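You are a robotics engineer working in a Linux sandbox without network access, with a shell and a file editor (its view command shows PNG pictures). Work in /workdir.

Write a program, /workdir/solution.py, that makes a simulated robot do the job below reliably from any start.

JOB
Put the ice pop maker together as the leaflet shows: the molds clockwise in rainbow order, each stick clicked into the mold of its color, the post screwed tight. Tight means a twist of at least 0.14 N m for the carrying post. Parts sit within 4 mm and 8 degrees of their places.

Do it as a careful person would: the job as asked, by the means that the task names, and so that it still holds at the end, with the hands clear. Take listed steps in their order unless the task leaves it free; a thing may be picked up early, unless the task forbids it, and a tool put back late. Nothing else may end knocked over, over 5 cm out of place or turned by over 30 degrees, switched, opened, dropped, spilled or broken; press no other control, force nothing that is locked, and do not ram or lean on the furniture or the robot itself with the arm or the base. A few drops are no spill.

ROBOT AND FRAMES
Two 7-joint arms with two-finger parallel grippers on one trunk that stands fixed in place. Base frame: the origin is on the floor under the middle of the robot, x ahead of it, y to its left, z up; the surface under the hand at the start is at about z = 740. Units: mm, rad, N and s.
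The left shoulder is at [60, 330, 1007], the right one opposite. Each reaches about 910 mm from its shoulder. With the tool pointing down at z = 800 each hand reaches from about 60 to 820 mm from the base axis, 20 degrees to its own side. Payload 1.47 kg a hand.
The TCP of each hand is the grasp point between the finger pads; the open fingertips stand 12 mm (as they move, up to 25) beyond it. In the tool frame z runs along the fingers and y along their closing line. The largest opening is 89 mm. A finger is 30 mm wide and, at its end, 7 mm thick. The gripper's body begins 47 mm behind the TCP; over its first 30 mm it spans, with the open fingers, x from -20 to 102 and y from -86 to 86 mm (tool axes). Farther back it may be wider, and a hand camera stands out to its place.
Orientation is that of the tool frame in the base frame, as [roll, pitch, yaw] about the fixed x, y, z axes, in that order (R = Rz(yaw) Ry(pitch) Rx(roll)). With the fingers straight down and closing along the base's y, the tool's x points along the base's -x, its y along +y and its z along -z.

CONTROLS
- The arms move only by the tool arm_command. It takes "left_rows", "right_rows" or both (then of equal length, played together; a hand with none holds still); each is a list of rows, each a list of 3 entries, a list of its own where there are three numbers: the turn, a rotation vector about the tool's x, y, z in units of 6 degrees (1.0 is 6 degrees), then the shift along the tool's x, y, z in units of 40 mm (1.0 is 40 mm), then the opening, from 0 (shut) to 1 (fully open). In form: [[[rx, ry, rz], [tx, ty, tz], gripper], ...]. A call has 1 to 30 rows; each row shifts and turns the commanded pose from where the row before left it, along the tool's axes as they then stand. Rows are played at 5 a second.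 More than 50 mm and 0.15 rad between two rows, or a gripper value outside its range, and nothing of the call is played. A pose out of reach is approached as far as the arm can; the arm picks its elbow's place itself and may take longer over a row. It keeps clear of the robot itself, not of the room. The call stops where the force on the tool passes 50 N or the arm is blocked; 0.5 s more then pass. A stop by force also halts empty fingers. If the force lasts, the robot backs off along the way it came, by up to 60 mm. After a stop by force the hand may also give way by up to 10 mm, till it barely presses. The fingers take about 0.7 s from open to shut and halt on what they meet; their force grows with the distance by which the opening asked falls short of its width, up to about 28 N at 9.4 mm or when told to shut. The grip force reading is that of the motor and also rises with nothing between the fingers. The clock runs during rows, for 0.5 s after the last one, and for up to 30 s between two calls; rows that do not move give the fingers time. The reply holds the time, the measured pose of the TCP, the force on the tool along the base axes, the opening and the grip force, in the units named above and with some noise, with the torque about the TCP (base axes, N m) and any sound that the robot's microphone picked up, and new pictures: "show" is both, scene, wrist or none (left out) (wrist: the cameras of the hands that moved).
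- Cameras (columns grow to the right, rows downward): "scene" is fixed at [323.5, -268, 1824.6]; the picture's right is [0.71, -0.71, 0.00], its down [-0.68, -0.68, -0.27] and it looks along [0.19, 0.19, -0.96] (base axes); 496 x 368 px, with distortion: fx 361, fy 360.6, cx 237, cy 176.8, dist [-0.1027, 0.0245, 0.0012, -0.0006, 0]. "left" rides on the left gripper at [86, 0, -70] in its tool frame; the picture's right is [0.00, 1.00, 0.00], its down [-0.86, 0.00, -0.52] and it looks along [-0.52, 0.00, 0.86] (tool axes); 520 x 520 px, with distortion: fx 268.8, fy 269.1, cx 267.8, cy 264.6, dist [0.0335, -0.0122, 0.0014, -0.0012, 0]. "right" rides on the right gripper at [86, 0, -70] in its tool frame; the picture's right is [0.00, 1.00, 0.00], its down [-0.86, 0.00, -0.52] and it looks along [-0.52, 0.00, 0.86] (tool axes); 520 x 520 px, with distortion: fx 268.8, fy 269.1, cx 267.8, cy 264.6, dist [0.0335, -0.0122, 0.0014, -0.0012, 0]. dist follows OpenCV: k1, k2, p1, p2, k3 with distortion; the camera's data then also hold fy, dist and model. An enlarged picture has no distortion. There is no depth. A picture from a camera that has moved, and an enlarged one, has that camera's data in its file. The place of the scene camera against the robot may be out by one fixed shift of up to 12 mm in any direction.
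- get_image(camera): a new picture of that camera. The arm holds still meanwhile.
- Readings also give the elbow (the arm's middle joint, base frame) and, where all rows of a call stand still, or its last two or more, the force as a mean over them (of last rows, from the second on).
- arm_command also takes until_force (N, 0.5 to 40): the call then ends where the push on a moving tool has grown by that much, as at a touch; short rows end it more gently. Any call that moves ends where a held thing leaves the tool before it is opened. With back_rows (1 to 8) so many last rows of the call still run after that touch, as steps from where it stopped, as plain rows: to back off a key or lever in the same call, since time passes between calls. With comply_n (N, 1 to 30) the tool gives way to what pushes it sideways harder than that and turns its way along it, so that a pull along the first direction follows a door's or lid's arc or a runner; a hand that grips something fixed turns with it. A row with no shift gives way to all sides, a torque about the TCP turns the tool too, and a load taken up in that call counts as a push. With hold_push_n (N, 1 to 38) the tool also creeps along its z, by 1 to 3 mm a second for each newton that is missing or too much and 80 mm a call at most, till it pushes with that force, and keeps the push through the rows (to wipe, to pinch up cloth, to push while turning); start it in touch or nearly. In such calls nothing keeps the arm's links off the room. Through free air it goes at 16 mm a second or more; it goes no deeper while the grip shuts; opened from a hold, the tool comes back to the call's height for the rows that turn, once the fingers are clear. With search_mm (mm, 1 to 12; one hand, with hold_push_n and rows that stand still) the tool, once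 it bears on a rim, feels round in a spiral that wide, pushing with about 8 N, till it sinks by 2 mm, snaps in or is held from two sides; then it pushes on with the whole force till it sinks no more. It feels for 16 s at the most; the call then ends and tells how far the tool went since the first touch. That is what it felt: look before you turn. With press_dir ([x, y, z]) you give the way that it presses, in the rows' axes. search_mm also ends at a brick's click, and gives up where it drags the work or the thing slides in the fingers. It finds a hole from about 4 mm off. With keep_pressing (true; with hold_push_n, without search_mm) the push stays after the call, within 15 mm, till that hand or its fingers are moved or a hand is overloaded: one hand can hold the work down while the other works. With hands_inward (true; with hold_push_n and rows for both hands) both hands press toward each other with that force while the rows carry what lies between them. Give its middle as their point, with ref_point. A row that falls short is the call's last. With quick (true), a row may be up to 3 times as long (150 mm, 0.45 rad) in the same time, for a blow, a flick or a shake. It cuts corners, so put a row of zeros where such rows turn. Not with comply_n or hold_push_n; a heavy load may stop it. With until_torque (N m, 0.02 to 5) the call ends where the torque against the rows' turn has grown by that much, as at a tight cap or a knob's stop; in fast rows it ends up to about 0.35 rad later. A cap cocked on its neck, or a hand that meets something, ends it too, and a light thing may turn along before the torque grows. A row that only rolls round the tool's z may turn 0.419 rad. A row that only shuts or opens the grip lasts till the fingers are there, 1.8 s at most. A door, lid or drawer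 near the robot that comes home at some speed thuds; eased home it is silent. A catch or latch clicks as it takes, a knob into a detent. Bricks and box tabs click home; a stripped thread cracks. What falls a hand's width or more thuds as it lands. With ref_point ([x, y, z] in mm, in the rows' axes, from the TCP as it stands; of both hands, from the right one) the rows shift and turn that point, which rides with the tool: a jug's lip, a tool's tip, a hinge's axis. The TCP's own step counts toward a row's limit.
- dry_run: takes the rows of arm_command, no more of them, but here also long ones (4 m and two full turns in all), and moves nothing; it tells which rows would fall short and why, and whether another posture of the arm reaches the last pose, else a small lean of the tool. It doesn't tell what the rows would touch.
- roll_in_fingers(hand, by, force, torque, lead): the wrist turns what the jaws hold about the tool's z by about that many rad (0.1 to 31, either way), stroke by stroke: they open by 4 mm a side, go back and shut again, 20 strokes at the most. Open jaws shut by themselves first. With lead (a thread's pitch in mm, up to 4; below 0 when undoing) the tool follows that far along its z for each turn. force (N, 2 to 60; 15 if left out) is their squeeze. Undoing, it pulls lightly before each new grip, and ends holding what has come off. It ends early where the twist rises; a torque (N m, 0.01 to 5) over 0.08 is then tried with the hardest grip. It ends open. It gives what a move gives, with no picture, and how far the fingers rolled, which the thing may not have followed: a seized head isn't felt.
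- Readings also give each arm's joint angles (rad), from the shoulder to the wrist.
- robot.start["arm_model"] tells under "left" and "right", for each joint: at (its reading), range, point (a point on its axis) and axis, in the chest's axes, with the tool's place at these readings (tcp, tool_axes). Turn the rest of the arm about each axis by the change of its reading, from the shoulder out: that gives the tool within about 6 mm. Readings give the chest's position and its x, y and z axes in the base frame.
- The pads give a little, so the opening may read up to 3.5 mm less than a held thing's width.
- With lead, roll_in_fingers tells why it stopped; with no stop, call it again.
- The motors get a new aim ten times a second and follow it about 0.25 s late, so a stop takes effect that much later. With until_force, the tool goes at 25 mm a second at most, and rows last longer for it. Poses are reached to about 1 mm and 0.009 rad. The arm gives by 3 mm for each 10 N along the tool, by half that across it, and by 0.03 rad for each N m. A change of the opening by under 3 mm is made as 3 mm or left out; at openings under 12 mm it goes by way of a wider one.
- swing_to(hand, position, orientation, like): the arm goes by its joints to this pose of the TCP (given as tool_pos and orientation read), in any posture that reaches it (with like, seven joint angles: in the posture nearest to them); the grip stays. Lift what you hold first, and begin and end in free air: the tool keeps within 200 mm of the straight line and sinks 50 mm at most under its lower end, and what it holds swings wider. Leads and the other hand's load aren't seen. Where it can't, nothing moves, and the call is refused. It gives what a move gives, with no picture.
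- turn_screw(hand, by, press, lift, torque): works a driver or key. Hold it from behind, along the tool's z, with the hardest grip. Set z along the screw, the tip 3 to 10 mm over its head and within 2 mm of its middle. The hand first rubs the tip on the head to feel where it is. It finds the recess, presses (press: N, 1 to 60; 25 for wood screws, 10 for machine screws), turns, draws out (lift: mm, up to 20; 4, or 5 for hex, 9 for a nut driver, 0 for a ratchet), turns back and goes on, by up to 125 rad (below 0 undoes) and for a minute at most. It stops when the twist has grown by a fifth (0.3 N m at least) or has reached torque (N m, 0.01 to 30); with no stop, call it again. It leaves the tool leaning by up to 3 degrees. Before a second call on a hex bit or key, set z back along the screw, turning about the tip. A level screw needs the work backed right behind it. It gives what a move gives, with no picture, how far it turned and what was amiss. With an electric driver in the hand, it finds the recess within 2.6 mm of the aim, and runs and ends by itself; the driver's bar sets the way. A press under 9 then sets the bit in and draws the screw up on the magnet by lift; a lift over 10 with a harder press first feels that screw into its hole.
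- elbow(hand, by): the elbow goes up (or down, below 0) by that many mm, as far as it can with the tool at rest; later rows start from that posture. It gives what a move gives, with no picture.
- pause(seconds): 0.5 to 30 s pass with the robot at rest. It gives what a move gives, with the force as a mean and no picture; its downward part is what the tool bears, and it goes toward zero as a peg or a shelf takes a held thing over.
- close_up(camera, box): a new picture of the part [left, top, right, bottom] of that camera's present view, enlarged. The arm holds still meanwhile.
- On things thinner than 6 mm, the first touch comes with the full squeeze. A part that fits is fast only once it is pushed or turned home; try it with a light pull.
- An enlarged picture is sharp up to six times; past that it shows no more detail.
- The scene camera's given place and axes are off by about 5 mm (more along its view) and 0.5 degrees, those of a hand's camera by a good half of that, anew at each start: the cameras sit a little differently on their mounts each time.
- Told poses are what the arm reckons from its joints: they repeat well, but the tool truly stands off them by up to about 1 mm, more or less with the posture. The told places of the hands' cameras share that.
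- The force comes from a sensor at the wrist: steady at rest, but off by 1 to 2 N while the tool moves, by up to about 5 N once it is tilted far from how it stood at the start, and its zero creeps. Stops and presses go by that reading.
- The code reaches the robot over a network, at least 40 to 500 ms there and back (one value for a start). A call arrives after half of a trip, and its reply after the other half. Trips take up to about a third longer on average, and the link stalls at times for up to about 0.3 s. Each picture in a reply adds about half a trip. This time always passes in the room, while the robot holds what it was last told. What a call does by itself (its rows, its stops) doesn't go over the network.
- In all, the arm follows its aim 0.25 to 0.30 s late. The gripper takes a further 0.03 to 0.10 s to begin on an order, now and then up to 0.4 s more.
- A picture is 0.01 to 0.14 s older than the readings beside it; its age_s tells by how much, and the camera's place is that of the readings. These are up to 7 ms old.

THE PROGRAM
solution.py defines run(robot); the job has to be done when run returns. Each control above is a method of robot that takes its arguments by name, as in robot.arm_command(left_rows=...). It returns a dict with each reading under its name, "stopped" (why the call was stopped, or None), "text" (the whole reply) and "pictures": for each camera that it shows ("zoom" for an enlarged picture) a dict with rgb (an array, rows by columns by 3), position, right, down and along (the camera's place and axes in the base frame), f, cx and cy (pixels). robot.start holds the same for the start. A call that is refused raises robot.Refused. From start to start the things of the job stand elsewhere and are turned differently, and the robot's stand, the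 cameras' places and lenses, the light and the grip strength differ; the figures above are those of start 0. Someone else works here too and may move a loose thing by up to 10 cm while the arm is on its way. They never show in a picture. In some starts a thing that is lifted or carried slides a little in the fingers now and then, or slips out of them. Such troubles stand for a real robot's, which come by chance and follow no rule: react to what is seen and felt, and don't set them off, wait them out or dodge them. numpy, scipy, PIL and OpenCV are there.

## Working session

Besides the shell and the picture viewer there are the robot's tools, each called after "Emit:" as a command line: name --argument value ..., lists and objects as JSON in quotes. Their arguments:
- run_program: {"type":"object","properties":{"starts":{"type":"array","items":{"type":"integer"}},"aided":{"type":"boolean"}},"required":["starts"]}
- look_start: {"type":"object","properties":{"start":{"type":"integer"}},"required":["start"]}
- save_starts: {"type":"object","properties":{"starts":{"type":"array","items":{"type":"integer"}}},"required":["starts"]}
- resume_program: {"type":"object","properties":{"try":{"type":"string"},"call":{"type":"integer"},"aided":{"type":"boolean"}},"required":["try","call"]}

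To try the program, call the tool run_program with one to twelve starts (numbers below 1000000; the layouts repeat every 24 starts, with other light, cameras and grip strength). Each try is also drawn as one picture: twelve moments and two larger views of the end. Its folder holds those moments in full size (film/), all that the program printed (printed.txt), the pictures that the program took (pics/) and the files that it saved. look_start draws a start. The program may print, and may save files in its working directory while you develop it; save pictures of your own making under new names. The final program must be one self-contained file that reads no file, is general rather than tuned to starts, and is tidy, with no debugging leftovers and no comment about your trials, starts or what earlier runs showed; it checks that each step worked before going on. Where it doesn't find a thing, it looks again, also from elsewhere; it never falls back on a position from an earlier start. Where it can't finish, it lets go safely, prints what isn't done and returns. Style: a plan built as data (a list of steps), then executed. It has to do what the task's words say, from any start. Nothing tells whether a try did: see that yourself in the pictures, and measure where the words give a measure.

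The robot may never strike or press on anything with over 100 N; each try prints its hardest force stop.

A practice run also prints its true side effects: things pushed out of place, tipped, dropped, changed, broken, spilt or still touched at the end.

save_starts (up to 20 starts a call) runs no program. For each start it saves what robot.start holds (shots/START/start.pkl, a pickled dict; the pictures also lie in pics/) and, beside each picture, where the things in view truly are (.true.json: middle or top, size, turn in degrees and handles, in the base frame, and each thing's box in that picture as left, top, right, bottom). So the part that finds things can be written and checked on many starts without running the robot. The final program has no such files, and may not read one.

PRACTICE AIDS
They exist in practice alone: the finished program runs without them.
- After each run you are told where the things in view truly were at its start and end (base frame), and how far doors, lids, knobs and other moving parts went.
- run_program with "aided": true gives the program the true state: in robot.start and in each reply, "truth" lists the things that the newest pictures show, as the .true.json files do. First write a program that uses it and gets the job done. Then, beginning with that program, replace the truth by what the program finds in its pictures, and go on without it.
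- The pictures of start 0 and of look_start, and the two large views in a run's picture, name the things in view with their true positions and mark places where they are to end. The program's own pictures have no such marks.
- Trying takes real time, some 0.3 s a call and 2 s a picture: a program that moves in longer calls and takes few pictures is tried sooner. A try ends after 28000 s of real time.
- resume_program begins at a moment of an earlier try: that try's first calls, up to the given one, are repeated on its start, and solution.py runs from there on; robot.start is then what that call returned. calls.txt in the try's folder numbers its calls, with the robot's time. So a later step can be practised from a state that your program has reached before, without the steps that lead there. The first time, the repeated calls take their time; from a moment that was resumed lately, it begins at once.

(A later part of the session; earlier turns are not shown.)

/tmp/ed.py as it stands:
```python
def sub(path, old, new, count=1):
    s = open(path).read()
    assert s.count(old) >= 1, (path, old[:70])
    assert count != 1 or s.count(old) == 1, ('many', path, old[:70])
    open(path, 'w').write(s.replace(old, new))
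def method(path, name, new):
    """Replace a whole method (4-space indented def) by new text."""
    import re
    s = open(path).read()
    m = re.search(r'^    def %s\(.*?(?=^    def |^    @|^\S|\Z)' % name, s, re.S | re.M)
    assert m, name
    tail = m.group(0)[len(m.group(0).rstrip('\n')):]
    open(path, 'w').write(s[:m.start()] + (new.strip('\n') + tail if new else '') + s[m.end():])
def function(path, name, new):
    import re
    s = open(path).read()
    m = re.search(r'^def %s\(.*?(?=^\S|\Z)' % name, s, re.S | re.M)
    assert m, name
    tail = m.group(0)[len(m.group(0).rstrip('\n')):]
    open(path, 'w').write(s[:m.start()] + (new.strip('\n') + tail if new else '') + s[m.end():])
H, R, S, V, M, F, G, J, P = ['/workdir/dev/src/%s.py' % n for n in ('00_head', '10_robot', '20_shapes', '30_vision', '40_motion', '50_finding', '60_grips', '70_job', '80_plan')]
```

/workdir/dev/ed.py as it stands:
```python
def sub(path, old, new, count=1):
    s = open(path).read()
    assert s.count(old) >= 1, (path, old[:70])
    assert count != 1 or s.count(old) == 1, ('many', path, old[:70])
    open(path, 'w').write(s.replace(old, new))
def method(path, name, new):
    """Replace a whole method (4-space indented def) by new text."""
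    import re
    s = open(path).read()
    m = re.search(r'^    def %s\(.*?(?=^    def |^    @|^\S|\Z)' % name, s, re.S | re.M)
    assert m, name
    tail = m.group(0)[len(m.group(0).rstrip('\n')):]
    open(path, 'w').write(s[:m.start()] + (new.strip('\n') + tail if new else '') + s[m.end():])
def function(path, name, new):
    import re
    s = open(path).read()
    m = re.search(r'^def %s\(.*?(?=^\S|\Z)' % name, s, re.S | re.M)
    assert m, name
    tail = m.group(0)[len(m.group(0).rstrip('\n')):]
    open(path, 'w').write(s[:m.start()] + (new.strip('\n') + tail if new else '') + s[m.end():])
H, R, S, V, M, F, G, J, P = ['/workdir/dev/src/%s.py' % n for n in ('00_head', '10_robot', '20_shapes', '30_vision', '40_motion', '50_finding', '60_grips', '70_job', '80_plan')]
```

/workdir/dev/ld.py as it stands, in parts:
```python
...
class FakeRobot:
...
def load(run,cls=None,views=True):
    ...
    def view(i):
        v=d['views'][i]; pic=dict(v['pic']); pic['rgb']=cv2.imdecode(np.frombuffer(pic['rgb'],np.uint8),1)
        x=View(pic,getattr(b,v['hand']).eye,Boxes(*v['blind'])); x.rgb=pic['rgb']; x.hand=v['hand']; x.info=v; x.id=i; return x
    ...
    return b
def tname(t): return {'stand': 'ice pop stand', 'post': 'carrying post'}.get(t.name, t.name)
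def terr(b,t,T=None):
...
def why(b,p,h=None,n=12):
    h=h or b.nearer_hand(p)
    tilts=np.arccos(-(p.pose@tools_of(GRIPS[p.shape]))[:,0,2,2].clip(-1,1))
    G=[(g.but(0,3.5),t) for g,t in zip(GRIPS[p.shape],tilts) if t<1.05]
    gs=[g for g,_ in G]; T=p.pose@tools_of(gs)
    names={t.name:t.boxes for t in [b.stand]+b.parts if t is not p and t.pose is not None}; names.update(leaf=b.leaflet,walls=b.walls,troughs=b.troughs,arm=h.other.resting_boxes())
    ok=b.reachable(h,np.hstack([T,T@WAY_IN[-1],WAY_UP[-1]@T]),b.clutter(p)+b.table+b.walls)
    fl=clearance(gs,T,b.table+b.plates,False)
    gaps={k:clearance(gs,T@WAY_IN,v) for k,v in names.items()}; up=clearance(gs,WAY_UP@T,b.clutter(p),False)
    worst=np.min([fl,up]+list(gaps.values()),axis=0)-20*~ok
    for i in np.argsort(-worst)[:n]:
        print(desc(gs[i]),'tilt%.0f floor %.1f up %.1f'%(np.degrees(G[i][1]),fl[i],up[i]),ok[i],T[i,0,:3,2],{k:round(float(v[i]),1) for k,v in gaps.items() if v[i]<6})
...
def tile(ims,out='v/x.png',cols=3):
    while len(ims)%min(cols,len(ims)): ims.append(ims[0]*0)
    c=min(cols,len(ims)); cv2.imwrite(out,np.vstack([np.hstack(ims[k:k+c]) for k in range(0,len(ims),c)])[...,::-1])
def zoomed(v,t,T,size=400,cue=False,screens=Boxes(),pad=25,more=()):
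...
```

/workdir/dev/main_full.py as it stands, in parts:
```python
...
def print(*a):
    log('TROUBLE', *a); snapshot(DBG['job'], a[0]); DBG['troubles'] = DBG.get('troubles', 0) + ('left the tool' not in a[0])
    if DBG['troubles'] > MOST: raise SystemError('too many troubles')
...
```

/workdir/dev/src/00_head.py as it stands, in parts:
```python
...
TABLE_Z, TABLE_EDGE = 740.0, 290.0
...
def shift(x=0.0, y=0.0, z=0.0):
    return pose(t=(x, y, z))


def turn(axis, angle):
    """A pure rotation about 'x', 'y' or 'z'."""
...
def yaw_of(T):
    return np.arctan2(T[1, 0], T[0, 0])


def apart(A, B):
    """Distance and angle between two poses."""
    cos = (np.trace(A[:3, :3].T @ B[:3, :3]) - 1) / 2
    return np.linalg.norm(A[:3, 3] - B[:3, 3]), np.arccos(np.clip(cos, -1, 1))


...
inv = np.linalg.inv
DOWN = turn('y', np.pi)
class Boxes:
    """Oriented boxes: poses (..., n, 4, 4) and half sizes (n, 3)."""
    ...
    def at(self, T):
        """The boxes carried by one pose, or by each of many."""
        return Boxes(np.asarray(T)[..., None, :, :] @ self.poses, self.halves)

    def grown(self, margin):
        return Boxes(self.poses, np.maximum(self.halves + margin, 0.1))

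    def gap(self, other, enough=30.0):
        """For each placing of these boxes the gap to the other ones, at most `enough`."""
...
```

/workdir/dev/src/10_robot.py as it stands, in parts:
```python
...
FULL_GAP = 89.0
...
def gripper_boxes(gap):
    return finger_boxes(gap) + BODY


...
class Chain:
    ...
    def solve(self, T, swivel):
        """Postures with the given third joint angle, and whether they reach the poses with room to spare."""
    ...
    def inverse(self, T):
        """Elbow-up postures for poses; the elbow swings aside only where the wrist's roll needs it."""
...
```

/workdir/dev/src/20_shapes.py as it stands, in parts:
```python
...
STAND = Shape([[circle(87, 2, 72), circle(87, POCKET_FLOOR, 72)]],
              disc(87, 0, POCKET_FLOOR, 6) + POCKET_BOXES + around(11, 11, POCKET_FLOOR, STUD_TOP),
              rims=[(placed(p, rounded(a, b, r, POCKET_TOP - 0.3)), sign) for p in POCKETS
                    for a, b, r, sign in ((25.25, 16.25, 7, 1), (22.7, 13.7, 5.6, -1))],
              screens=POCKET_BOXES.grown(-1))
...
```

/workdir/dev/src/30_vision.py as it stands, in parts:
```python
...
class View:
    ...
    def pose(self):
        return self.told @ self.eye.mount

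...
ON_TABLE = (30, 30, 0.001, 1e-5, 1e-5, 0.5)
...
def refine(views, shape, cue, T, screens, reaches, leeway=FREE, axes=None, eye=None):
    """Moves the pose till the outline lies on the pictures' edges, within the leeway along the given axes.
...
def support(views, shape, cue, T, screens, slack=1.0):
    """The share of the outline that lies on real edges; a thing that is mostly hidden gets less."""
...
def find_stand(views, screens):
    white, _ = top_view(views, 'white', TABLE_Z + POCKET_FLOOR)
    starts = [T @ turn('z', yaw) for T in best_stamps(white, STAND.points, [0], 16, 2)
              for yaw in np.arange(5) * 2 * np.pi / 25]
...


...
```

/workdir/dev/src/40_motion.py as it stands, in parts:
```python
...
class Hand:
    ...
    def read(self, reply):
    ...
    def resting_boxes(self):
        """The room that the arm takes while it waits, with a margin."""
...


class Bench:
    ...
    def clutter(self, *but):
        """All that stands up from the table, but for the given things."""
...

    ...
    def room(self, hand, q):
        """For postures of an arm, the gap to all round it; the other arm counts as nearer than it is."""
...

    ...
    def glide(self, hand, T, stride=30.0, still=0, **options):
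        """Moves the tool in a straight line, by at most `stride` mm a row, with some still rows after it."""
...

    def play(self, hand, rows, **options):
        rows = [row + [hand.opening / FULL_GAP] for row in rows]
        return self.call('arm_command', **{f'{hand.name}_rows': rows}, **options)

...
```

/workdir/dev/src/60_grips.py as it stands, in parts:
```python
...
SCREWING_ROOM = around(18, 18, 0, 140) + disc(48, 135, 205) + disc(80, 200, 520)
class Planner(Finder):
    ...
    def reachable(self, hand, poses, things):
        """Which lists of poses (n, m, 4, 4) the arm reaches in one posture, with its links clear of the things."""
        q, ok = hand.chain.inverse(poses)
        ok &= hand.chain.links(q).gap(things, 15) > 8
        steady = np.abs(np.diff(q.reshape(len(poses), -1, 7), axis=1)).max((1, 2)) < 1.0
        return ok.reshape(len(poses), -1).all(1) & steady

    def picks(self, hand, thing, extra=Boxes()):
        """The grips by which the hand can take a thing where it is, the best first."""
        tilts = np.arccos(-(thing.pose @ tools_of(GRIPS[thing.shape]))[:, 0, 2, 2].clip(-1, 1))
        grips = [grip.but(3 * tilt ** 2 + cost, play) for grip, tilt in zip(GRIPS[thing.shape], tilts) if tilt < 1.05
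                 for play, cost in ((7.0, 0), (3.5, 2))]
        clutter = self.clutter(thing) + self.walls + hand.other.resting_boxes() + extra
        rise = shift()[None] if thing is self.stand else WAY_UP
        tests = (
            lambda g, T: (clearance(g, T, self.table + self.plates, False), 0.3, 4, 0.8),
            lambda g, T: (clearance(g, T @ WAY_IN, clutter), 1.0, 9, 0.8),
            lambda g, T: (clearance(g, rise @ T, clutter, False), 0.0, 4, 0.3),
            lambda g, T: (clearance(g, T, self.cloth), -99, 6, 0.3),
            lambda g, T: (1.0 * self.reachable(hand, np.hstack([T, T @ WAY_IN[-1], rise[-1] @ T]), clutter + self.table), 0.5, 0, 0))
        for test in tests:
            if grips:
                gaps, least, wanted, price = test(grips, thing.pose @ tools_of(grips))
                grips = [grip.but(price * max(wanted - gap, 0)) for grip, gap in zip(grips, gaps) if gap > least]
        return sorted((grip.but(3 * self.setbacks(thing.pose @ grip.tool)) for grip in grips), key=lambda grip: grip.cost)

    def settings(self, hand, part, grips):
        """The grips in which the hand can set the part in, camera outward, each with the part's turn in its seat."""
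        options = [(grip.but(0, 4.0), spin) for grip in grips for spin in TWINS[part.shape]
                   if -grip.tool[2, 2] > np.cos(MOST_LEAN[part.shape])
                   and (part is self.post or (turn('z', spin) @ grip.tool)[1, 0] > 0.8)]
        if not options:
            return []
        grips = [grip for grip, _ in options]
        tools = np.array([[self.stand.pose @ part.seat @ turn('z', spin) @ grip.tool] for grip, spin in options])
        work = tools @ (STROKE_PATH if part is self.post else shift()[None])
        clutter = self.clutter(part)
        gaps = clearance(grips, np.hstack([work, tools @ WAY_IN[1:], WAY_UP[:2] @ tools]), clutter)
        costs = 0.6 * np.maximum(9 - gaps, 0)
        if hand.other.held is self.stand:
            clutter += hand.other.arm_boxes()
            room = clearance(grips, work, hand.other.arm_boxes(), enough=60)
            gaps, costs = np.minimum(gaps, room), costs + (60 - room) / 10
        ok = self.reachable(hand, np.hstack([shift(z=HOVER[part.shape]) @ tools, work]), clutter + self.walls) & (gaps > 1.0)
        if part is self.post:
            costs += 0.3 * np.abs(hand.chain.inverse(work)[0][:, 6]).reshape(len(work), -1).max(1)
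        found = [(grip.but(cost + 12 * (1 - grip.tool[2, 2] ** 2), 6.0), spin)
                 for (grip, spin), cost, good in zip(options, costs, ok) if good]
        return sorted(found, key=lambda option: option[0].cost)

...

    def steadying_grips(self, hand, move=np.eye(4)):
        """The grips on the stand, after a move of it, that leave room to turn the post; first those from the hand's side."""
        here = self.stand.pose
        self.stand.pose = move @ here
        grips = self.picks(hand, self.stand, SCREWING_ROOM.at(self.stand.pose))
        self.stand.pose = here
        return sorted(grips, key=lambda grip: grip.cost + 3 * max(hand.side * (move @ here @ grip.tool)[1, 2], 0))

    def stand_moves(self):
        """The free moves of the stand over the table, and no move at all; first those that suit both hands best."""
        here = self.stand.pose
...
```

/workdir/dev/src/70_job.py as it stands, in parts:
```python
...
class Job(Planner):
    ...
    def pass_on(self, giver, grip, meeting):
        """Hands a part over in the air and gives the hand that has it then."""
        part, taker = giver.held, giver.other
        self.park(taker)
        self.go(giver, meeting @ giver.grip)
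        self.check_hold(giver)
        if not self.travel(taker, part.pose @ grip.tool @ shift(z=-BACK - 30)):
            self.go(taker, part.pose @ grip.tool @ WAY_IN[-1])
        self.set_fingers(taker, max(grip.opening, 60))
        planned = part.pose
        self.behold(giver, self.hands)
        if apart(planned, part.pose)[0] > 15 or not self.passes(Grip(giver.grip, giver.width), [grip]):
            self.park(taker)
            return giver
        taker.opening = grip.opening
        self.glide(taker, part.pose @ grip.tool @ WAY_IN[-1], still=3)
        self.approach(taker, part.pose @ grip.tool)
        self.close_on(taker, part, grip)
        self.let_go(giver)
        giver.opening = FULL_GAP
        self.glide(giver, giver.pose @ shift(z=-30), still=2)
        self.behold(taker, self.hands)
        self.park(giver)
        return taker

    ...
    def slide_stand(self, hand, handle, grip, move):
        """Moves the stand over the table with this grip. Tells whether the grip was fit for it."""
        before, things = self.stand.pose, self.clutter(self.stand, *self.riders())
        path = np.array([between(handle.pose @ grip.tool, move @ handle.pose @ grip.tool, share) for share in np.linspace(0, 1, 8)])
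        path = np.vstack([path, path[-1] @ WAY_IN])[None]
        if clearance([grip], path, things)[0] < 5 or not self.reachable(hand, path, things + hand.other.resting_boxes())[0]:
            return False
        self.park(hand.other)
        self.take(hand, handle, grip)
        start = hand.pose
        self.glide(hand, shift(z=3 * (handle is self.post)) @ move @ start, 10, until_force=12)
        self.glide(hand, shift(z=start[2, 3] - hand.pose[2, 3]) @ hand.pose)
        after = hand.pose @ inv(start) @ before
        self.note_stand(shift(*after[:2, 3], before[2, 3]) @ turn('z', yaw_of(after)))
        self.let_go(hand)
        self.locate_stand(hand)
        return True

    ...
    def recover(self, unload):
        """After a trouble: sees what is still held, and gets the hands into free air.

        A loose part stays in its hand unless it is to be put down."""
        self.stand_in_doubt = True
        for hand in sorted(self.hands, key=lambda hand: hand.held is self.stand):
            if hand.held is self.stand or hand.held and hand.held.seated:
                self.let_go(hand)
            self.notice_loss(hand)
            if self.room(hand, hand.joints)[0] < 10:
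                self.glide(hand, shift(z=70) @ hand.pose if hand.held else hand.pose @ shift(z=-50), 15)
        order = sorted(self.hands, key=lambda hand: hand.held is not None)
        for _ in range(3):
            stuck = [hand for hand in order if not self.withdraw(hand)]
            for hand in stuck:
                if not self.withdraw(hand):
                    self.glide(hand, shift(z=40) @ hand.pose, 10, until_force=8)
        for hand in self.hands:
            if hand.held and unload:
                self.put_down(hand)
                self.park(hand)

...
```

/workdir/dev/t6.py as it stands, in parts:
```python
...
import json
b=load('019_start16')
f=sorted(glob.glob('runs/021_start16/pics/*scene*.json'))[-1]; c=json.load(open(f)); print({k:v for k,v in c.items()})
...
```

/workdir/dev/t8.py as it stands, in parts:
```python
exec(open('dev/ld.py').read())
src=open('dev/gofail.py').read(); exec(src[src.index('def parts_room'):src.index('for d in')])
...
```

```bash
cd /workdir && cat > dev/e1.py <<'EOF'
exec(open('dev/ed.py').read())
sub(G, """        ok &= hand.chain.links(q).gap(things, 15) > 8
""", """        ok &= hand.chain.links(q).gap(things + self.walls.grown(13), 15) > 8
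""")
sub(G, """        clutter = self.clutter(thing) + self.walls + hand.other.resting_boxes() + extra
""", """        clutter = self.clutter(thing) + self.walls + hand.other.boxes_at(hand.other.rest) + extra
""")
sub(J, "things + hand.other.resting_boxes())[0]", "things + hand.other.boxes_at(hand.other.rest))[0]")
sub(G, "clutter + self.walls) & (gaps > 1.0)", "clutter) & (gaps > 1.0)")
method(M, 'resting_boxes', '''
    def boxes_at(self, T, gripper=gripper_boxes(FULL_GAP)):
        """The room that the arm takes with its tool at a pose, with a margin."""
        links = self.chain.links(self.chain.inverse(T)[0])
        return (Boxes(links.poses[0], links.halves) + gripper.at(T)).grown(30)
''')
method(G, 'steadying_grips', '''
    def steadying_grips(self, hand, move=np.eye(4)):
        """The grips on the stand, after a move of it, that leave room to turn the post; first those from the hand's side."""
        here = self.stand.pose
        self.stand.pose = there = move @ here
        screwing = hand.other.boxes_at(shift(*there[:2, 3], TABLE_Z + 185) @ turn('z', np.pi) @ DOWN, Boxes())
        grips = self.picks(hand, self.stand, SCREWING_ROOM.at(there) + screwing)
        self.stand.pose = here
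        return sorted(grips, key=lambda grip: grip.cost + 3 * max(hand.side * (there @ grip.tool)[1, 2], 0))
''')
sub(M, '''    def play(self, hand, rows, **options):''', '''    def back_off(self, hand, distance, **options):
        """Draws the hand back along its fingers, as far as the walls leave room for the arm."""
        poses = hand.pose @ np.array([shift(z=-back) for back in np.linspace(0, distance, 6)])
        gaps = hand.chain.links(hand.chain.solve(poses, hand.joints[2])[0]).gap(self.walls)
        self.glide(hand, poses[gaps > min(gaps[0] - 2, 20)][-1], 15, **options)

    def play(self, hand, rows, **options):''')
sub(J, """        self.glide(giver, giver.pose @ shift(z=-30), still=2)
""", """        self.back_off(giver, 30, still=2)
""")
sub(J, """            if self.room(hand, hand.joints)[0] < 10:
                self.glide(hand, shift(z=70) @ hand.pose if hand.held else hand.pose @ shift(z=-50), 15)
""", """            cramped = self.room(hand, hand.joints)[0] < 10
            if cramped and hand.held:
                self.glide(hand, shift(z=70) @ hand.pose, 15)
            elif cramped:
                self.back_off(hand, 50)
""")
sub('dev/ld.py', "h.other.resting_boxes()", "h.other.boxes_at(h.other.rest)")
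EOF
python3 dev/e1.py; grep -n "resting_boxes" dev/src/*; sed -n 1,94p runs/019_start20/log.txt | grep -v "stopped arm_command\|located\|pick \|pass " | cut -c1-170
```

```text
[  42 #19] find_stand ['0.42 [563.5  68. ]']
[  67 #30] find_stand ['0.42 [562.5  70.7]']
[  96 #41] find_stand ['0.47 [564.9  68.8]']
[  96 #41] find_table (np.float64(1048.0), np.float64(-544.0))
[  96 #41] find_boards ['0.70 [ 637.1 -202.4]', '0.60 [638.8 307.3]']
[  96 #41] find_leaflet ['0.53 [813.  59.]']
[  96 #41] survey post [ 0.  -0.9 -2.5] tilt 84/83; red mold [ 1.8 -1.1  0.7] tilt 73/74; orange mold [ 0.4 -0.3 -0. ] tilt 0/0; yellow mold [ 0.7 -0.3 -0. ] tilt 0/0; gr
[ 137 #48] stand True [21] [-0.2  0.1 -0. ] [ 0.  0. -0.] err [-0.1 -0.4  0. ] tilt 0/0
[ 137 #48] hold left w50 play7 cost0.2 z27 lean0 [ 0. -0. -1.]
[ 166 #61] stand True [24] [ 0.5 -0.6 -0. ] [ 0.  -0.  -0.2] err [-0.8 -0.3  0. ] tilt 0/0
[ 166 #61] slid left stand w50 play7 cost0.2 z27 lean0 [ 37.6 -45.   -0. ] [-0.   0.  -0.2]
[ 197 #75] grip left [27, 28] gap 13.5 score  0.59 moved [-0.   0.3  0.6] [ 0.1 -0.3 -0.1] err [-0.3 -1.1  0.8] tilt 60/60
[ 212 #83] grip right [29, 30] gap 32.1 score  0.67 moved [ 0.1 -1.3 -0.4] [0.6 0.3 0. ] err [-0.3 -1.2 -0.5] tilt 61/60
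[ 223 #87] stand True [31] [0.2 0.3 0. ] [ 0. -0. -0.] err [-0.6 -0.6  0. ] tilt 0/0
[ 227 #88] hold left w50 play7 cost1.3 z27 lean36 [ 0.6  0.1 -0.8]
[ 240 #97] grip right [34, 35] gap 32.1 score  0.73 moved [-1.6  1.6 -2.4] [ 0.   0.7 -0.1] err [-1.2  0.2 -0.3] tilt 1/1
[ 240 #97] stand True [34, 35] [-0.1 -1.6  0. ] [ 0.  -0.   0.3] err [-2.1  0.1 -0.2] tilt 0/0
[ 249 #100] lowered 5.9 [0.3 0.1 0. ]
[ 376 #117] stopped roll_in_fingers the twist at the wrist rose to the torque asked for
[ 385 #122] post down True 0.2 err [-1.6 -0.7 -0.9] tilt 0/0
[ 393 #127] stand True [36] [-2.5  2.7  0. ] [ 0.   0.  -0.1] err [ 1.5 -0.1 -0.9] tilt 0/0
[ 393 #127] seat post True [36] 0.85 [0.5 0.4 0.3] [0.  0.1 0. ] err [ 1.8 -0.  -0.9] tilt 0/0
[ 424 #144] grip left [41, 42] gap 42.3 score  0.67 moved [-0.3 -1.5 -0.1] [ 0.6  0.5 -0.7] err [-0.6 -0.9  0.4] tilt 53/53
[ 439 #152] grip right [43, 44] gap 45.6 score  0.73 moved [-0.1 -1.2 -0.6] [-0.   0.2 -0.3] err [-0.9 -1.  -1. ] tilt 53/53
[ 451 #158] grip right [46, 47] gap 45.6 score  0.73 moved [-0.6  2.5 -0.8] [1.2 0.9 0. ] err [-0.6 -0.5 -0.1] tilt 2/1
[ 451 #158] stand True [46, 47] [ 2.1 -0.4  0. ] [ 0.  -0.  -0.1] err [ 0.2 -1.8 -0.9] tilt 0/0
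[ 462 #161] lowered 1.2 [-0.2  0.3 -0.2]
[ 467 #166] stand True [48, 49] [-0.1  1.   0. ] [ 0.  -0.  -0.3] err [ 1.2 -1.2 -0.9] tilt 0/0
[ 467 #166] seat red mold True [48, 49] 0.83 [-0.8 -1.2  1.6] [-0.1 -0.1  0.3] err [-0.5 -1.6 -1.1] tilt 0/0
[ 507 #185] grip left [55, 56] gap 45.6 score  0.69 moved [-0.3  0.6  0.8] [ 0.4  0.4 -1.1] err [-0.7 -0.3 -0.4] tilt 1/0
[ 507 #185] stand True [55, 56] [-1.  -1.8  0. ] [ 0. -0.  0.] err [-0.1  0.5 -0.9] tilt 0/0
[ 517 #188] lowered 1.0 [-0.7 -0.8 -0.2]
[ 523 #193] stand True [57, 58] [-0.5  0.4  0. ] [0.  0.  0.1] err [ 0.5  0.8 -0.9] tilt 0/0
[ 523 #193] seat orange mold True [57, 58] 0.71 [0.  0.7 1.4] [-0.8  0.6 -0.4] err [-0.1  0.4 -0.8] tilt 0/0
[ 565 #213] grip left [64, 65] gap 45.9 score  0.69 moved [ 0.4  0.5 -0.3] [-0.5 -0.5  1.4] err [-0.3 -0.4 -0.5] tilt 0/1
[ 565 #213] stand True [64, 65] [0.9 0.6 0. ] [-0.   0.  -0.1] err [ 0.6 -0.2 -0.9] tilt 0/0
[ 575 #216] lowered 1.0 [-0.5 -0.7 -0.4]
[ 580 #221] stand True [66, 67] [ 0.  -0.1  0. ] [ 0.   0.  -0.1] err [ 0.6 -0.2 -0.9] tilt 0/0
[ 580 #221] seat yellow mold True [66, 67] 0.76 [-0.1  0.7  1. ] [-0.6  0.1 -0.4] err [-0.3  0.2 -0.6] tilt 0/0
[ 620 #240] grip left [72, 73] gap 25.5 score  0.69 moved [ 1.1 -0.3 -0.7] [-0.3 -0.7 -0. ] err [0.5 0.8 2.1] tilt 68/68
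[ 635 #248] grip right [74, 75] gap 45.6 score  0.61 moved [-0.4  0.1 -1.4] [ 0.4  0.2 -0. ] err [-0.4  1.7  0.8] tilt 68/68
[ 652 #256] grip right [77, 78] gap 45.6 score  0.65 moved [-2.2 -0.4  1.4] [1.4 2.2 2. ] err [0.3 1.9 1.5] tilt 2/0
[ 652 #256] stand True [77, 78] [ 0.8 -0.3  0. ] [0.  0.  0.8] err [-0.1 -0.8 -0.9] tilt 0/0
[ 659 #258] lowered 29.3 [-0.4  0.1 -1.2]
[ 664 #259] FELT 2.9 [-0.8  0.6 -0.3] [-0.6  2.  26.3] [ 0.1  0.4 -0.4] time: 664.2
[ 670 #264] stand True [79, 80] [2.4 0.1 0. ] [0.  0.  0.5] err [-1.  -0.9 -0.9] tilt 0/0
[ 670 #264] seat green mold True [79, 80] 0.68 [1.8 0.  1.9] [-2.1 -2.4 -0.4] err [-1.  -0.6 -0.8] tilt 0/0
[ 711 #284] grip left [85, 86] gap 43.5 score  0.60 moved [-0.3  0.2 -0.2] [ 0.9 -0.4 -0.3] err [-0.7 -0.7  0.4] tilt 66/66
[ 726 #292] grip right [87, 88] gap 45.6 score  0.66 moved [ 0.1 -1.2  0.6] [ 0.9  0.1 -0.5] err [-0.3 -1.2 -0.7] tilt 67/66
[ 742 #300] grip right [90, 91] gap 45.6 score  0.66 moved [-1.   0.3 -0.6] [-0.8  1.  -0.4] err [0.6 1.2 1.1] tilt 1/2
[ 742 #300] stand True [90, 91] [ 0.7 -0.3  0. ] [0.  0.  0.3] err [-1.5 -1.4 -0.9] tilt 0/0
[ 749 #302] lowered 28.2 [-0.5  0.  -0.9]
[ 768 #303] FELT 2.7 [ 1.  -4.6  8. ] [ 1.7 -1.1 25.5] [-0.7  0.1 -0.3] time: 768.2
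[ 774 #308] stand True [92, 93] [3.2 1.4 0. ] [-0.   0.   1.6] err [-1.5 -0.9 -0.9] tilt 0/0
[ 774 #308] seat blue mold True [92, 93] 0.81 [-0.9  2.9  2.1] [ 0.2 -0.7  0.1] err [-1.2 -1.9 -1.1] tilt 0/0
[ 806 #323] REFUSED swing_to it found no way there; nothing moved
[ 818 #329] grip right [98, 99] gap 13.5 score  0.79 moved [-0.3  0.1  0.9] [ 0.3 -0.2 -0.3] err [-0.1  1.9  1.8] tilt 46/45
[ 833 #337] grip left [100, 101] gap 19.2 score  0.60 moved [ 0.  -0.2 -0.6] [-0.3  0.1  0.2] err [-0.6  1.7  1. ] tilt 45/45
[ 847 #344] grip left [103, 104] gap 20.4 score  0.70 moved [-0.7  0.7 -0.1] [1.3 0.4 0.3] err [ 0.7 -1.   2.3] tilt 2/0
[ 847 #344] stand True [103, 104] [-1.4  0.5  0. ] [-0.  -0.  -0.2] err [-0.5  0.1 -0.9] tilt 0/0
[ 847 #344] mold at [-0.3  0.3  0. ] [-0.  -0.   0.4] err [-0.6 -0.3 -1. ] tilt 0/0
[ 856 #347] lowered 4.8 [ 0.  -0.6  0. ]
[ 861 #350] heard: snap [-0.5 -0.4 12.9]
[ 868 #356] stand True [105, 106] [0.1 0.1 0. ] [-0.  -0.  -0.1] err [-0.5 -0.  -0.9] tilt 0/0
[ 868 #356] seat red stick True [105, 106] 0.69 [0.4 1.1 3. ] [-0.7  0.6  0.1] err [-0.8  0.3 -1.6] tilt 0/0
```

```bash
cd /workdir && cat > dev/t8.py <<'EOF'
exec(open('dev/ld.py').read())
np.set_printoptions(precision=2)
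for r in ('019_start14','019_start15','019_start17','019_start18','019_start21','019_start20'):
    b=load(r)
    print(r,[(h.eye.mount[:3,3].round(1).tolist(),np.degrees(Rot.from_matrix(h.eye.mount[:3,:3]).as_rotvec()).round(2).tolist(),h.eye.white.round(2).tolist()) for h in b.hands])
T=b.d['views'][19]['things']['stand']
ims=[]
for i in range(8,18):
    v=b.view(i); print(i,v.hand,'%.2f'%support([v],STAND,'white',T,Boxes()), v.pose[:3,3], v.f)
    if i in (8,9,11,13,14,16): ims.append(zoomed(v,b.stand,T,520))
tile(ims)
EOF
python3 dev/t8.py
```

```text
019_start14 [([2.1, 0.4, -0.9], [-0.05, -0.19, -0.14], [0.029999999329447746, 0.029999999329447746, 4.840000152587891]), ([-0.7, -0.5, -8.3], [-0.52, -0.16, 0.04], [0.029999999329447746, 0.029999999329447746, 4.869999885559082])]
019_start15 [([1.1, -0.3, -0.9], [0.01, -0.16, 0.05], [0.03999999910593033, 0.07999999821186066, 5.090000152587891]), ([-1.9, 0.8, 8.2], [-0.01, 0.12, 0.15], [0.009999999776482582, 0.07000000029802322, 4.71999979019165])]
019_start17 [([1.2, -2.2, 5.6], [-0.25, 0.05, 0.01], [0.03999999910593033, 0.05999999865889549, 5.159999847412109]), ([1.7, 0.8, 0.2], [-0.09, 0.33, 0.11], [0.009999999776482582, 0.05000000074505806, 5.119999885559082])]
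019_start18 [([1.3, -1.3, -2.7], [-0.02, -0.35, -0.04], [0.05999999865889549, 0.10999999940395355, 5.03000020980835]), ([2.2, -0.9, -4.8], [0.22, 0.09, -0.1], [0.0, 0.07999999821186066, 5.03000020980835])]
019_start21 [([2.2, 0.9, 3.5], [0.0, 0.22, 0.01], [0.0, 0.03999999910593033, 5.010000228881836]), ([0.4, -1.1, -0.6], [0.37, -0.22, -0.07], [0.07999999821186066, 0.09000000357627869, 4.949999809265137])]
019_start20 [([2.1, -3.6, 4.2], [-0.09, -0.35, 0.17], [0.019999999552965164, 0.05999999865889549, 4.96999979019165]), ([0.0, -2.5, -5.8], [0.03, 0.27, 0.12], [-0.0, 0.05000000074505806, 4.960000038146973])]
8 right 0.57 [ 410.87  -86.84 1014.14] 754.8
9 right 0.49 [ 630.05  134.18 1007.64] 588.7
10 right 0.56 [ 346.47   69.78 1015.79] 779.8
11 right 0.48 [ 629.61    2.   1007.46] 588.7
12 right 0.83 [ 464.41   67.87 1037.66] 647.6
13 left 0.84 [ 647.14  146.39 1065.21] 731.5
14 left 0.85 [499.03   6.12 998.67] 593.7
15 left 0.80 [ 353.17   73.29 1007.54] 771.4
16 left 0.84 [566.58 160.27 998.34] 593.6
17 left 0.81 [ 566.61  -32.09 1026.15] 659.5
```

View /workdir/v/x.png

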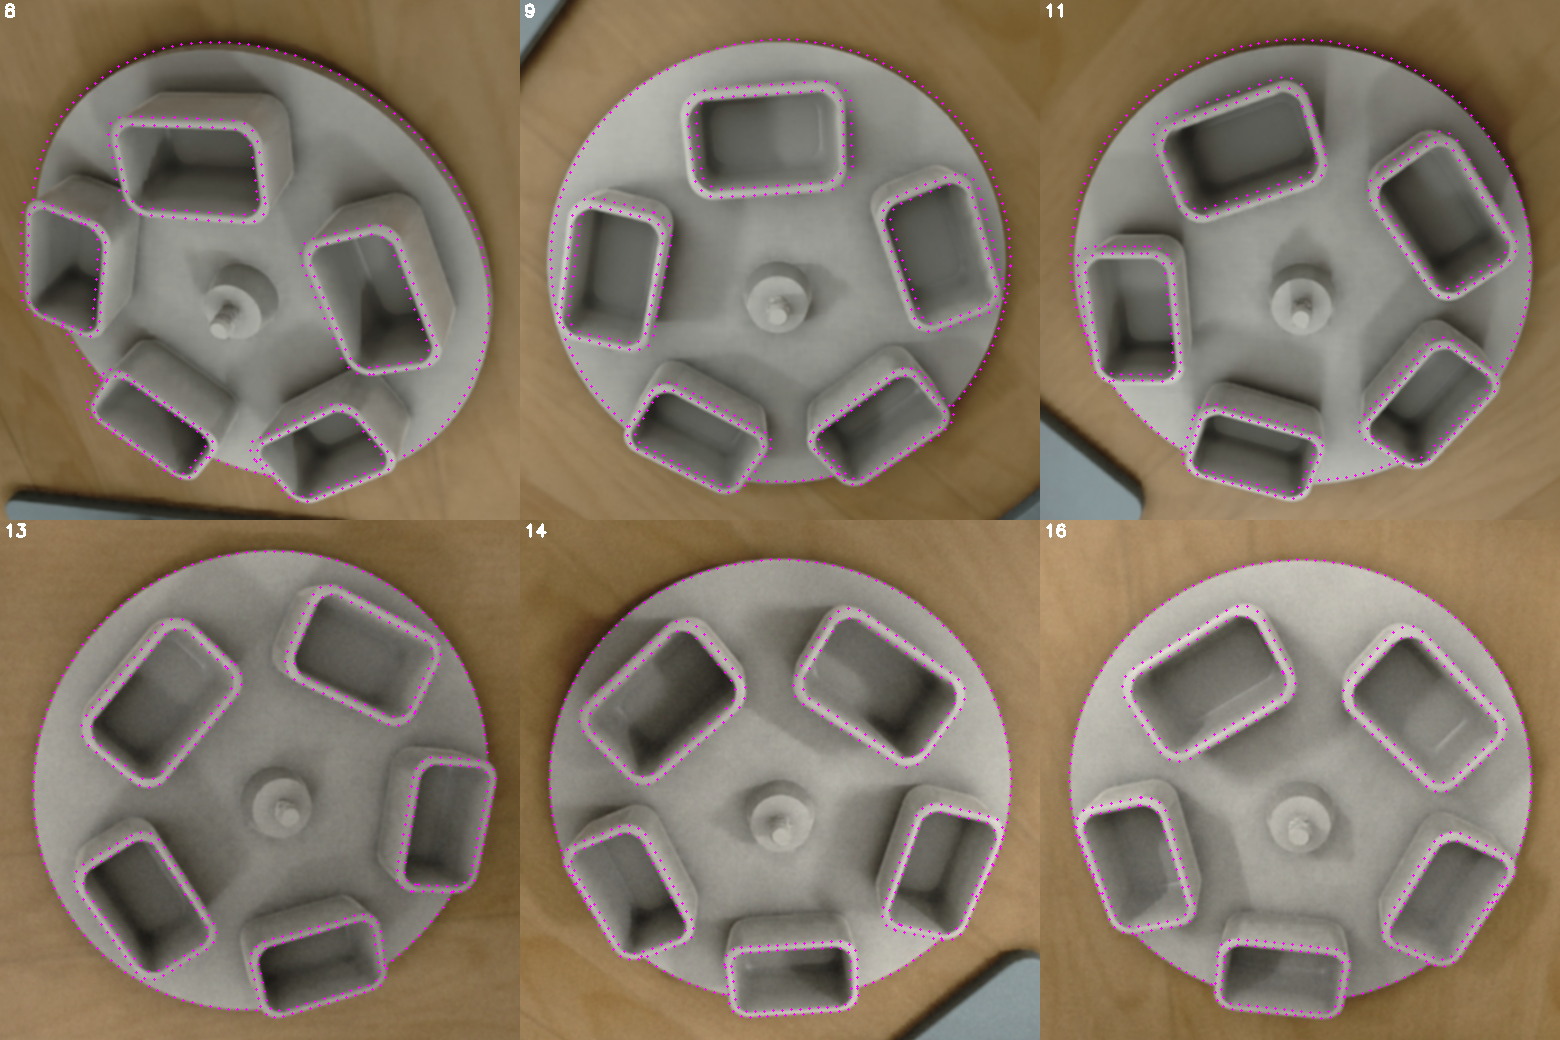

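```bash
cd /workdir && cat > dev/t8.py <<'EOF'
exec(open('dev/ld.py').read())
import os
np.set_printoptions(precision=2)
def rep(h,views,T): return '%s %s T %s sup %s'%(h.eye.mount[:3,3].round(1),np.degrees(Rot.from_matrix(h.eye.mount[:3,:3]).as_rotvec()).round(2),(T[:2,3]-tr).round(1),[round(support([v],STAND,'white',T,Boxes()),2) for v in views])
for d in sorted(glob.glob('runs/019*')+glob.glob('runs/018*')):
    b=load(os.path.basename(d))
    for h,ids in ((b.right,range(8,13)),(b.left,range(13,18))):
        views=[b.view(i) for i in ids]
        if any(v.hand!=h.name for v in views): print('skip'); continue
        tr=np.array([v.info['truth'] for v in views if v.info['truth'] and 'ice pop stand' in v.info['truth']][0]['ice pop stand']['centre'][:2])
        h.eye.mount=np.eye(4)
        s,T0=find_stand(views,Boxes())
        T=refine(views,STAND,'white',T0,Boxes(),(6,4,3,2,1.5),ON_TABLE,eye=h.eye); a=rep(h,views,T); m=h.eye.mount
        T=refine(views,STAND,'white',T,Boxes(),(6,6,4,4,3,3,2,2,1.5,1.5),ON_TABLE,eye=h.eye)
        print(d[-7:],h.name,a, '' if apart(m,h.eye.mount)[0]<0.3 else '\n      ->    '+rep(h,views,T))
EOF
python3 dev/t8.py
```

```text
start13 right [-1.5 -0.9 -1.3] [ 0.27 -0.02  0.12] T [-0.9  1.5] sup [np.float64(0.86), np.float64(0.84), np.float64(0.87), np.float64(0.86), np.float64(0.7)] 
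start13 left [ 0.4  2.1 -0.4] [0.11 0.51 0.06] T [-0.1  0.4] sup [np.float64(0.85), np.float64(0.84), np.float64(0.81), np.float64(0.82), np.float64(0.84)] 
_start8 right [-2.2 -0.6 -1.3] [ 0.22  0.13 -0.1 ] T [ 0.3 -0.6] sup [np.float64(0.85), np.float64(0.84), np.float64(0.84), np.float64(0.85), np.float64(0.84)] 
_start8 left [-1.7  1.6 -0. ] [0.25 0.12 0.05] T [ 0.6 -0.7] sup [np.float64(0.85), np.float64(0.84), np.float64(0.82), np.float64(0.83), np.float64(0.81)] 
start14 right [-0.7 -0.5 -8.3] [-0.51 -0.16  0.04] T [ 0.9 -1.1] sup [np.float64(0.83), np.float64(0.81), np.float64(0.78), np.float64(0.83), np.float64(0.8)] 
start14 left [ 2.1  0.4 -0.9] [-0.05 -0.19 -0.14] T [0.2 0.1] sup [np.float64(0.86), np.float64(0.85), np.float64(0.8), np.float64(0.85), np.float64(0.84)] 
start15 right [-1.9  0.8  8.2] [-0.01  0.12  0.15] T [0.  0.1] sup [np.float64(0.83), np.float64(0.83), np.float64(0.82), np.float64(0.81), np.float64(0.86)] 
start15 left [ 1.1 -0.3 -0.9] [ 0.01 -0.16  0.05] T [-0.1 -0.4] sup [np.float64(0.85), np.float64(0.84), np.float64(0.8), np.float64(0.82), np.float64(0.83)] 
start16 right [ 0.3  0.1 -0.1] [-0.06  0.31  0.12] T [-0.3  2.4] sup [np.float64(0.86), np.float64(0.81), np.float64(0.82), np.float64(0.52), np.float64(0.86)] 
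start16 left [-1.4  0.3  1. ] [ 0.07 -0.05  0.21] T [0.3 0.3] sup [np.float64(0.84), np.float64(0.85), np.float64(0.79), np.float64(0.84), np.float64(0.86)] 
start17 right [1.7 0.8 0.2] [-0.09  0.33  0.11] T [0.1 1.4] sup [np.float64(0.83), np.float64(0.85), np.float64(0.63), np.float64(0.86), np.float64(0.87)] 
start17 left [ 1.2 -2.2  5.6] [-0.25  0.05  0.01] T [0.3 0.3] sup [np.float64(0.83), np.float64(0.83), np.float64(0.8), np.float64(0.83), np.float64(0.84)] 
start18 right [ 2.2 -0.9 -4.8] [ 0.22  0.09 -0.1 ] T [ 0.1 -0.1] sup [np.float64(0.86), np.float64(0.88), np.float64(0.8), np.float64(0.84), np.float64(0.8)] 
start18 left [ 1.3 -1.3 -2.7] [-0.02 -0.35 -0.04] T [-0.5 -0.1] sup [np.float64(0.83), np.float64(0.85), np.float64(0.79), np.float64(0.82), np.float64(0.87)] 
start19 right [0.6 0.6 0.4] [0.03 0.1  0.01] T [0.3 0.2] sup [np.float64(0.87), np.float64(0.81), np.float64(0.8), np.float64(0.81), np.float64(0.84)] 
start19 left [0.4 0.1 1.1] [ 0.19 -0.25 -0.07] T [ 0.6 -0.4] sup [np.float64(0.81), np.float64(0.83), np.float64(0.83), np.float64(0.84), np.float64(0.84)] 
start20 right [ 0.  -2.5 -5.8] [0.03 0.27 0.12] T [-1.7  0.2] sup [np.float64(0.81), np.float64(0.84), np.float64(0.81), np.float64(0.85), np.float64(0.62)] 
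start20 left [ 2.1 -3.6  4.2] [-0.09 -0.35  0.17] T [-0.2 -0.4] sup [np.float64(0.85), np.float64(0.85), np.float64(0.8), np.float64(0.84), np.float64(0.81)] 
start21 right [ 0.4 -1.1 -0.6] [ 0.37 -0.22 -0.07] T [-0.4  1.3] sup [np.float64(0.8), np.float64(0.85), np.float64(0.8), np.float64(0.85), np.float64(0.79)] 
start21 left [2.2 0.9 3.5] [0.   0.22 0.01] T [0.3 0.2] sup [np.float64(0.83), np.float64(0.86), np.float64(0.82), np.float64(0.85), np.float64(0.86)] 
```

```bash
cd /workdir && cat > dev/t8.py <<'EOF'
exec(open('dev/ld.py').read())
import os
np.set_printoptions(precision=2)
def rep(h,views,T): return '%s %s T %s sup %s'%(h.eye.mount[:3,3].round(1),np.degrees(Rot.from_matrix(h.eye.mount[:3,:3]).as_rotvec()).round(2),(T[:2,3]-tr).round(1),np.array([support([v],STAND,'white',T,Boxes()) for v in views]))
for d in ('019_start20','019_start16','019_start17','018_start13','019_start21'):
    b=load(d); h=b.right
    views=[b.view(i) for i in range(8,13)]
    tr=np.array([v.info['truth'] for v in views if v.info['truth'] and 'ice pop stand' in v.info['truth']][0]['ice pop stand']['centre'][:2])
    T=b.d['views'][18]['things']['stand']
    print(d,'rolls',[round(np.degrees(yaw_of(v.pose))) for v in views])
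    for v in views:
        U=refine([v],STAND,'white',T,Boxes(),(6,4,3,2,1.5),ON_TABLE); print('   ',(U[:2,3]-tr),'%.2f'%np.degrees(yaw_of(inv(T)@U)),h.chain.inverse(v.info['tool'])[0][0])
    h.eye.mount=np.eye(4)
    U=refine(views,STAND,'white',T,Boxes(),(6,4,3,2,1.5),(0.05,0.05,0.001,1e-5,1e-5,0.01),eye=h.eye); print(rep(h,views,U))
    U=refine(views,STAND,'white',U,Boxes(),(3,2,1.5),ON_TABLE,eye=h.eye); print(rep(h,views,U))
EOF
python3 dev/t8.py
```

```text
019_start20 rolls [165, -47, 53, -133, -90]
    [-1.52  0.26] 0.32 [ 0.77 -0.04  0.    2.23 -0.42  0.63  2.86]
    [-1.86  0.32] 0.28 [ 0.67  0.6   0.    1.33 -0.01  1.14 -0.08]
    [-1.7   0.14] 0.29 [ 0.76 -0.07  0.    2.34 -0.1   0.4  -1.61]
    [-2.02  0.11] 0.30 [ 0.68  0.61  0.    1.31 -0.08  1.19  1.46]
    [-0.49 -0.28] 0.19 [ 0.95  0.15  0.    2.16 -1.16  0.67  1.85]
[ 1.  -5.6 -6.2] [-0.53  0.09  0.43] T [-0.3 -0.4] sup [0.56 0.6  0.64 0.58 0.84]
[ 0.  -2.5 -5.8] [0.03 0.27 0.12] T [-1.7  0.2] sup [0.81 0.84 0.82 0.85 0.62]
019_start16 rolls [-137, 0, 90, 133, 43]
    [-0.33  2.71] 0.12 [ 0.78  0.14  0.    1.88 -0.23  0.89  1.75]
    [-0.11  1.97] 0.09 [ 0.73  0.54  0.    1.42  0.06  1.13 -0.86]
    [-0.62  2.49] 0.08 [ 0.96  0.14  0.    1.92 -0.28  0.94 -2.04]
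    [-0.36  0.68] -0.04 [ 0.22  0.74  0.8   1.28 -0.5   1.4  -2.89]
    [-0.27  2.55] 0.13 [ 0.49  0.21  0.    1.97  0.69  0.87 -2.34]
[4.4 2.6 0.4] [ 0.25 -0.64  0.02] T [0.3 0.4] sup [0.24 0.73 0.74 0.67 0.69]
[ 1.2  1.  -0. ] [0.08 0.13 0.13] T [-0.2  2.1] sup [0.76 0.8  0.81 0.66 0.86]
019_start17 rolls [-133, -45, 51, 90, 0]
    [0.09 1.7 ] -0.33 [ 0.66  0.1   0.    2.09 -0.92  0.84  2.11]
    [0.35 1.24] -0.42 [ 0.26  0.24  0.    2.    0.4   0.56 -0.83]
    [-0.32  2.53] -0.43 [ 0.62  0.47  0.    1.43 -0.3   1.26 -1.76]
    [0.06 1.22] -0.42 [ 0.34  0.67  0.    1.2   0.03  1.35 -2.82]
    [0.14 1.25] -0.35 [ 0.22  0.11  0.    2.15  0.68  0.56 -1.94]
[2.6 1.4 0.4] [-0.1   0.24 -0.47] T [0.3 0.5] sup [0.5  0.84 0.55 0.71 0.86]
[1.7 0.8 0.2] [-0.09  0.33  0.1 ] T [0.1 1.4] sup [0.83 0.85 0.63 0.86 0.87]
018_start13 rolls [-137, 47, -47, 133, -90]
    [-0.91  1.81] 0.09 [ 0.37  0.13  0.    1.91 -0.1   0.82  1.27]
    [-1.02  1.51] 0.04 [ 0.39  0.58  0.    1.34  0.06  1.26 -2.01]
    [-0.88  1.49] 0.06 [ 0.42  0.59  0.    1.17  0.01  1.31 -0.34]
    [-0.85  1.58] 0.02 [ 0.4   0.6   0.    1.31 -0.02  1.31  2.79]
    [-0.35  0.68] -0.02 [ 0.51 -0.02  0.    2.39 -1.4   0.36  1.77]
[-4.1  0.5 -0.8] [0.56 0.49 0.33] T [-0.2  0.5] sup [0.65 0.64 0.72 0.66 0.82]
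[-1.4 -0.9 -1.3] [ 0.27 -0.02  0.12] T [-0.9  1.5] sup [0.86 0.84 0.87 0.86 0.7 ]
019_start21 rolls [-133, 0, 90, -90, 180]
    [-0.79  1.54] 0.15 [ 1.05  0.14  0.    2.   -0.82  1.11  2.31]
    [-0.31  1.26] 0.10 [ 0.59  0.4   0.    1.64  0.07  1.06 -1.01]
    [-0.66  1.3 ] 0.07 [ 0.8  -0.04  0.    2.15 -0.26  0.85 -2.18]
    [-0.14  1.27] 0.09 [ 0.61  0.39  0.    1.66 -0.05  1.03  0.63]
    [-0.07  1.42] 0.07 [0.38 0.19 0.   1.93 0.32 0.94 1.78]
[ 2.8  0.9 -0.5] [ 0.87 -0.59 -0.34] T [0.2 0.3] sup [0.75 0.63 0.44 0.8  0.69]
[ 0.4 -1.1 -0.6] [ 0.38 -0.22 -0.07] T [-0.4  1.3] sup [0.81 0.85 0.8  0.85 0.79]
```

```bash
cd /workdir && cat dev/ev2.py; grep -c FELT runs/01[5689]*/log.txt | tr '\n' ' '; ls runs/019_start20/; grep -n "true\|truth" runs/019_start20/printed.txt | head -5
```

```text
__name__='x'; exec(open('dev/ev.py').read()); PIN=1; __name__='__main__'
from multiprocessing import Pool
def locates(b,run):
    rows=[]
    for l in open(f'runs/{run}/log.txt'):
        m=re.search(r'located (post|\w+ \w+) err.*\[(\'.*)\]',l)
        if not m: continue
        ids=[int(x) for x in re.findall(r"'(\d+):",m[2])]; p=b.by[m[1]]; at(b,ids[0]); V=[]
        if p.pose is None: continue
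        for i in ids:
            V.append(b.view(i)); sc,T=settle(V,p.shape,p.cue,lookalikes(p.pose)[:1 if len(V)==1 else 2 if p is b.post else 3],b.screens(p),(8,5,3,2,1.5))
            if T is not None: p.pose=T
        b.truth={k:t for v in V for k,t in v.info['truth'].items()}
        if tname(p) in b.truth: rows.append((run,ids[0],p.name,terr(b,p),sc,[round(b.shown(p,v),2) for v in V]))
    return rows
def job(a):
    global GLOSS,SHARP
    run,GLOSS,SHARP,what=a; b=load(run); recal(b,ON_TABLE)
    return evaluate(b,run) if 'h' in what else [], locates(b,run) if 'l' in what else []
runs=[os.path.basename(d) for d in sorted(glob.glob(f'runs/{sys.argv[1]}*'))]
for g,s in eval(sys.argv[3]):
    with Pool(2) as P: R=P.map(job,[(r,g,s,sys.argv[2]) for r in runs])
    print('GLOSS',g,'SHARP',s)
    if 'h' in sys.argv[2]:
        A=np.array(sum((r[0] for r in R),[]))
        for k in(0,1): r=A[A[:,0]==k]; print('  stick' if k else '  other',len(r),'rms',np.sqrt((r[:,1:]**2).mean(0)).round(2).tolist(),'max',np.abs(r[:,1:]).max(0))
    if 'l' in sys.argv[2]:
        L=sum((r[1] for r in R),[]); e=np.array([np.linalg.norm(x[3]) for x in L]); sc=np.array([x[4] for x in L])
        print('  locate',len(L),'median %.2f'%np.median(e),'score pct',np.percentile(sc[e<3],[0,5,25,50]).round(2).tolist())
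        for x in L:
            if np.linalg.norm(x[3])>3: print('    ',*x[:4],'%.2f'%x[4],np.array(x[5]).tolist())
runs/015_start1/log.txt:0 runs/015_start4/log.txt:1 runs/016_start10/log.txt:0 runs/016_start11/log.txt:0 runs/016_start12/log.txt:0 runs/016_start5/log.txt:3 runs/016_start6/log.txt:0 runs/016_start7/log.txt:1 runs/016_start8/log.txt:0 runs/016_start9/log.txt:0 runs/018_start13/log.txt:0 runs/018_start8/log.txt:0 runs/019_start14/log.txt:0 runs/019_start15/log.txt:0 runs/019_start16/log.txt:1 runs/019_start17/log.txt:0 runs/019_start18/log.txt:0 runs/019_start19/log.txt:0 runs/019_start20/log.txt:4 runs/019_start21/log.txt:0 calls.txt
data.pkl
film
film.png
log.txt
pics
printed.txt
solution.py
```

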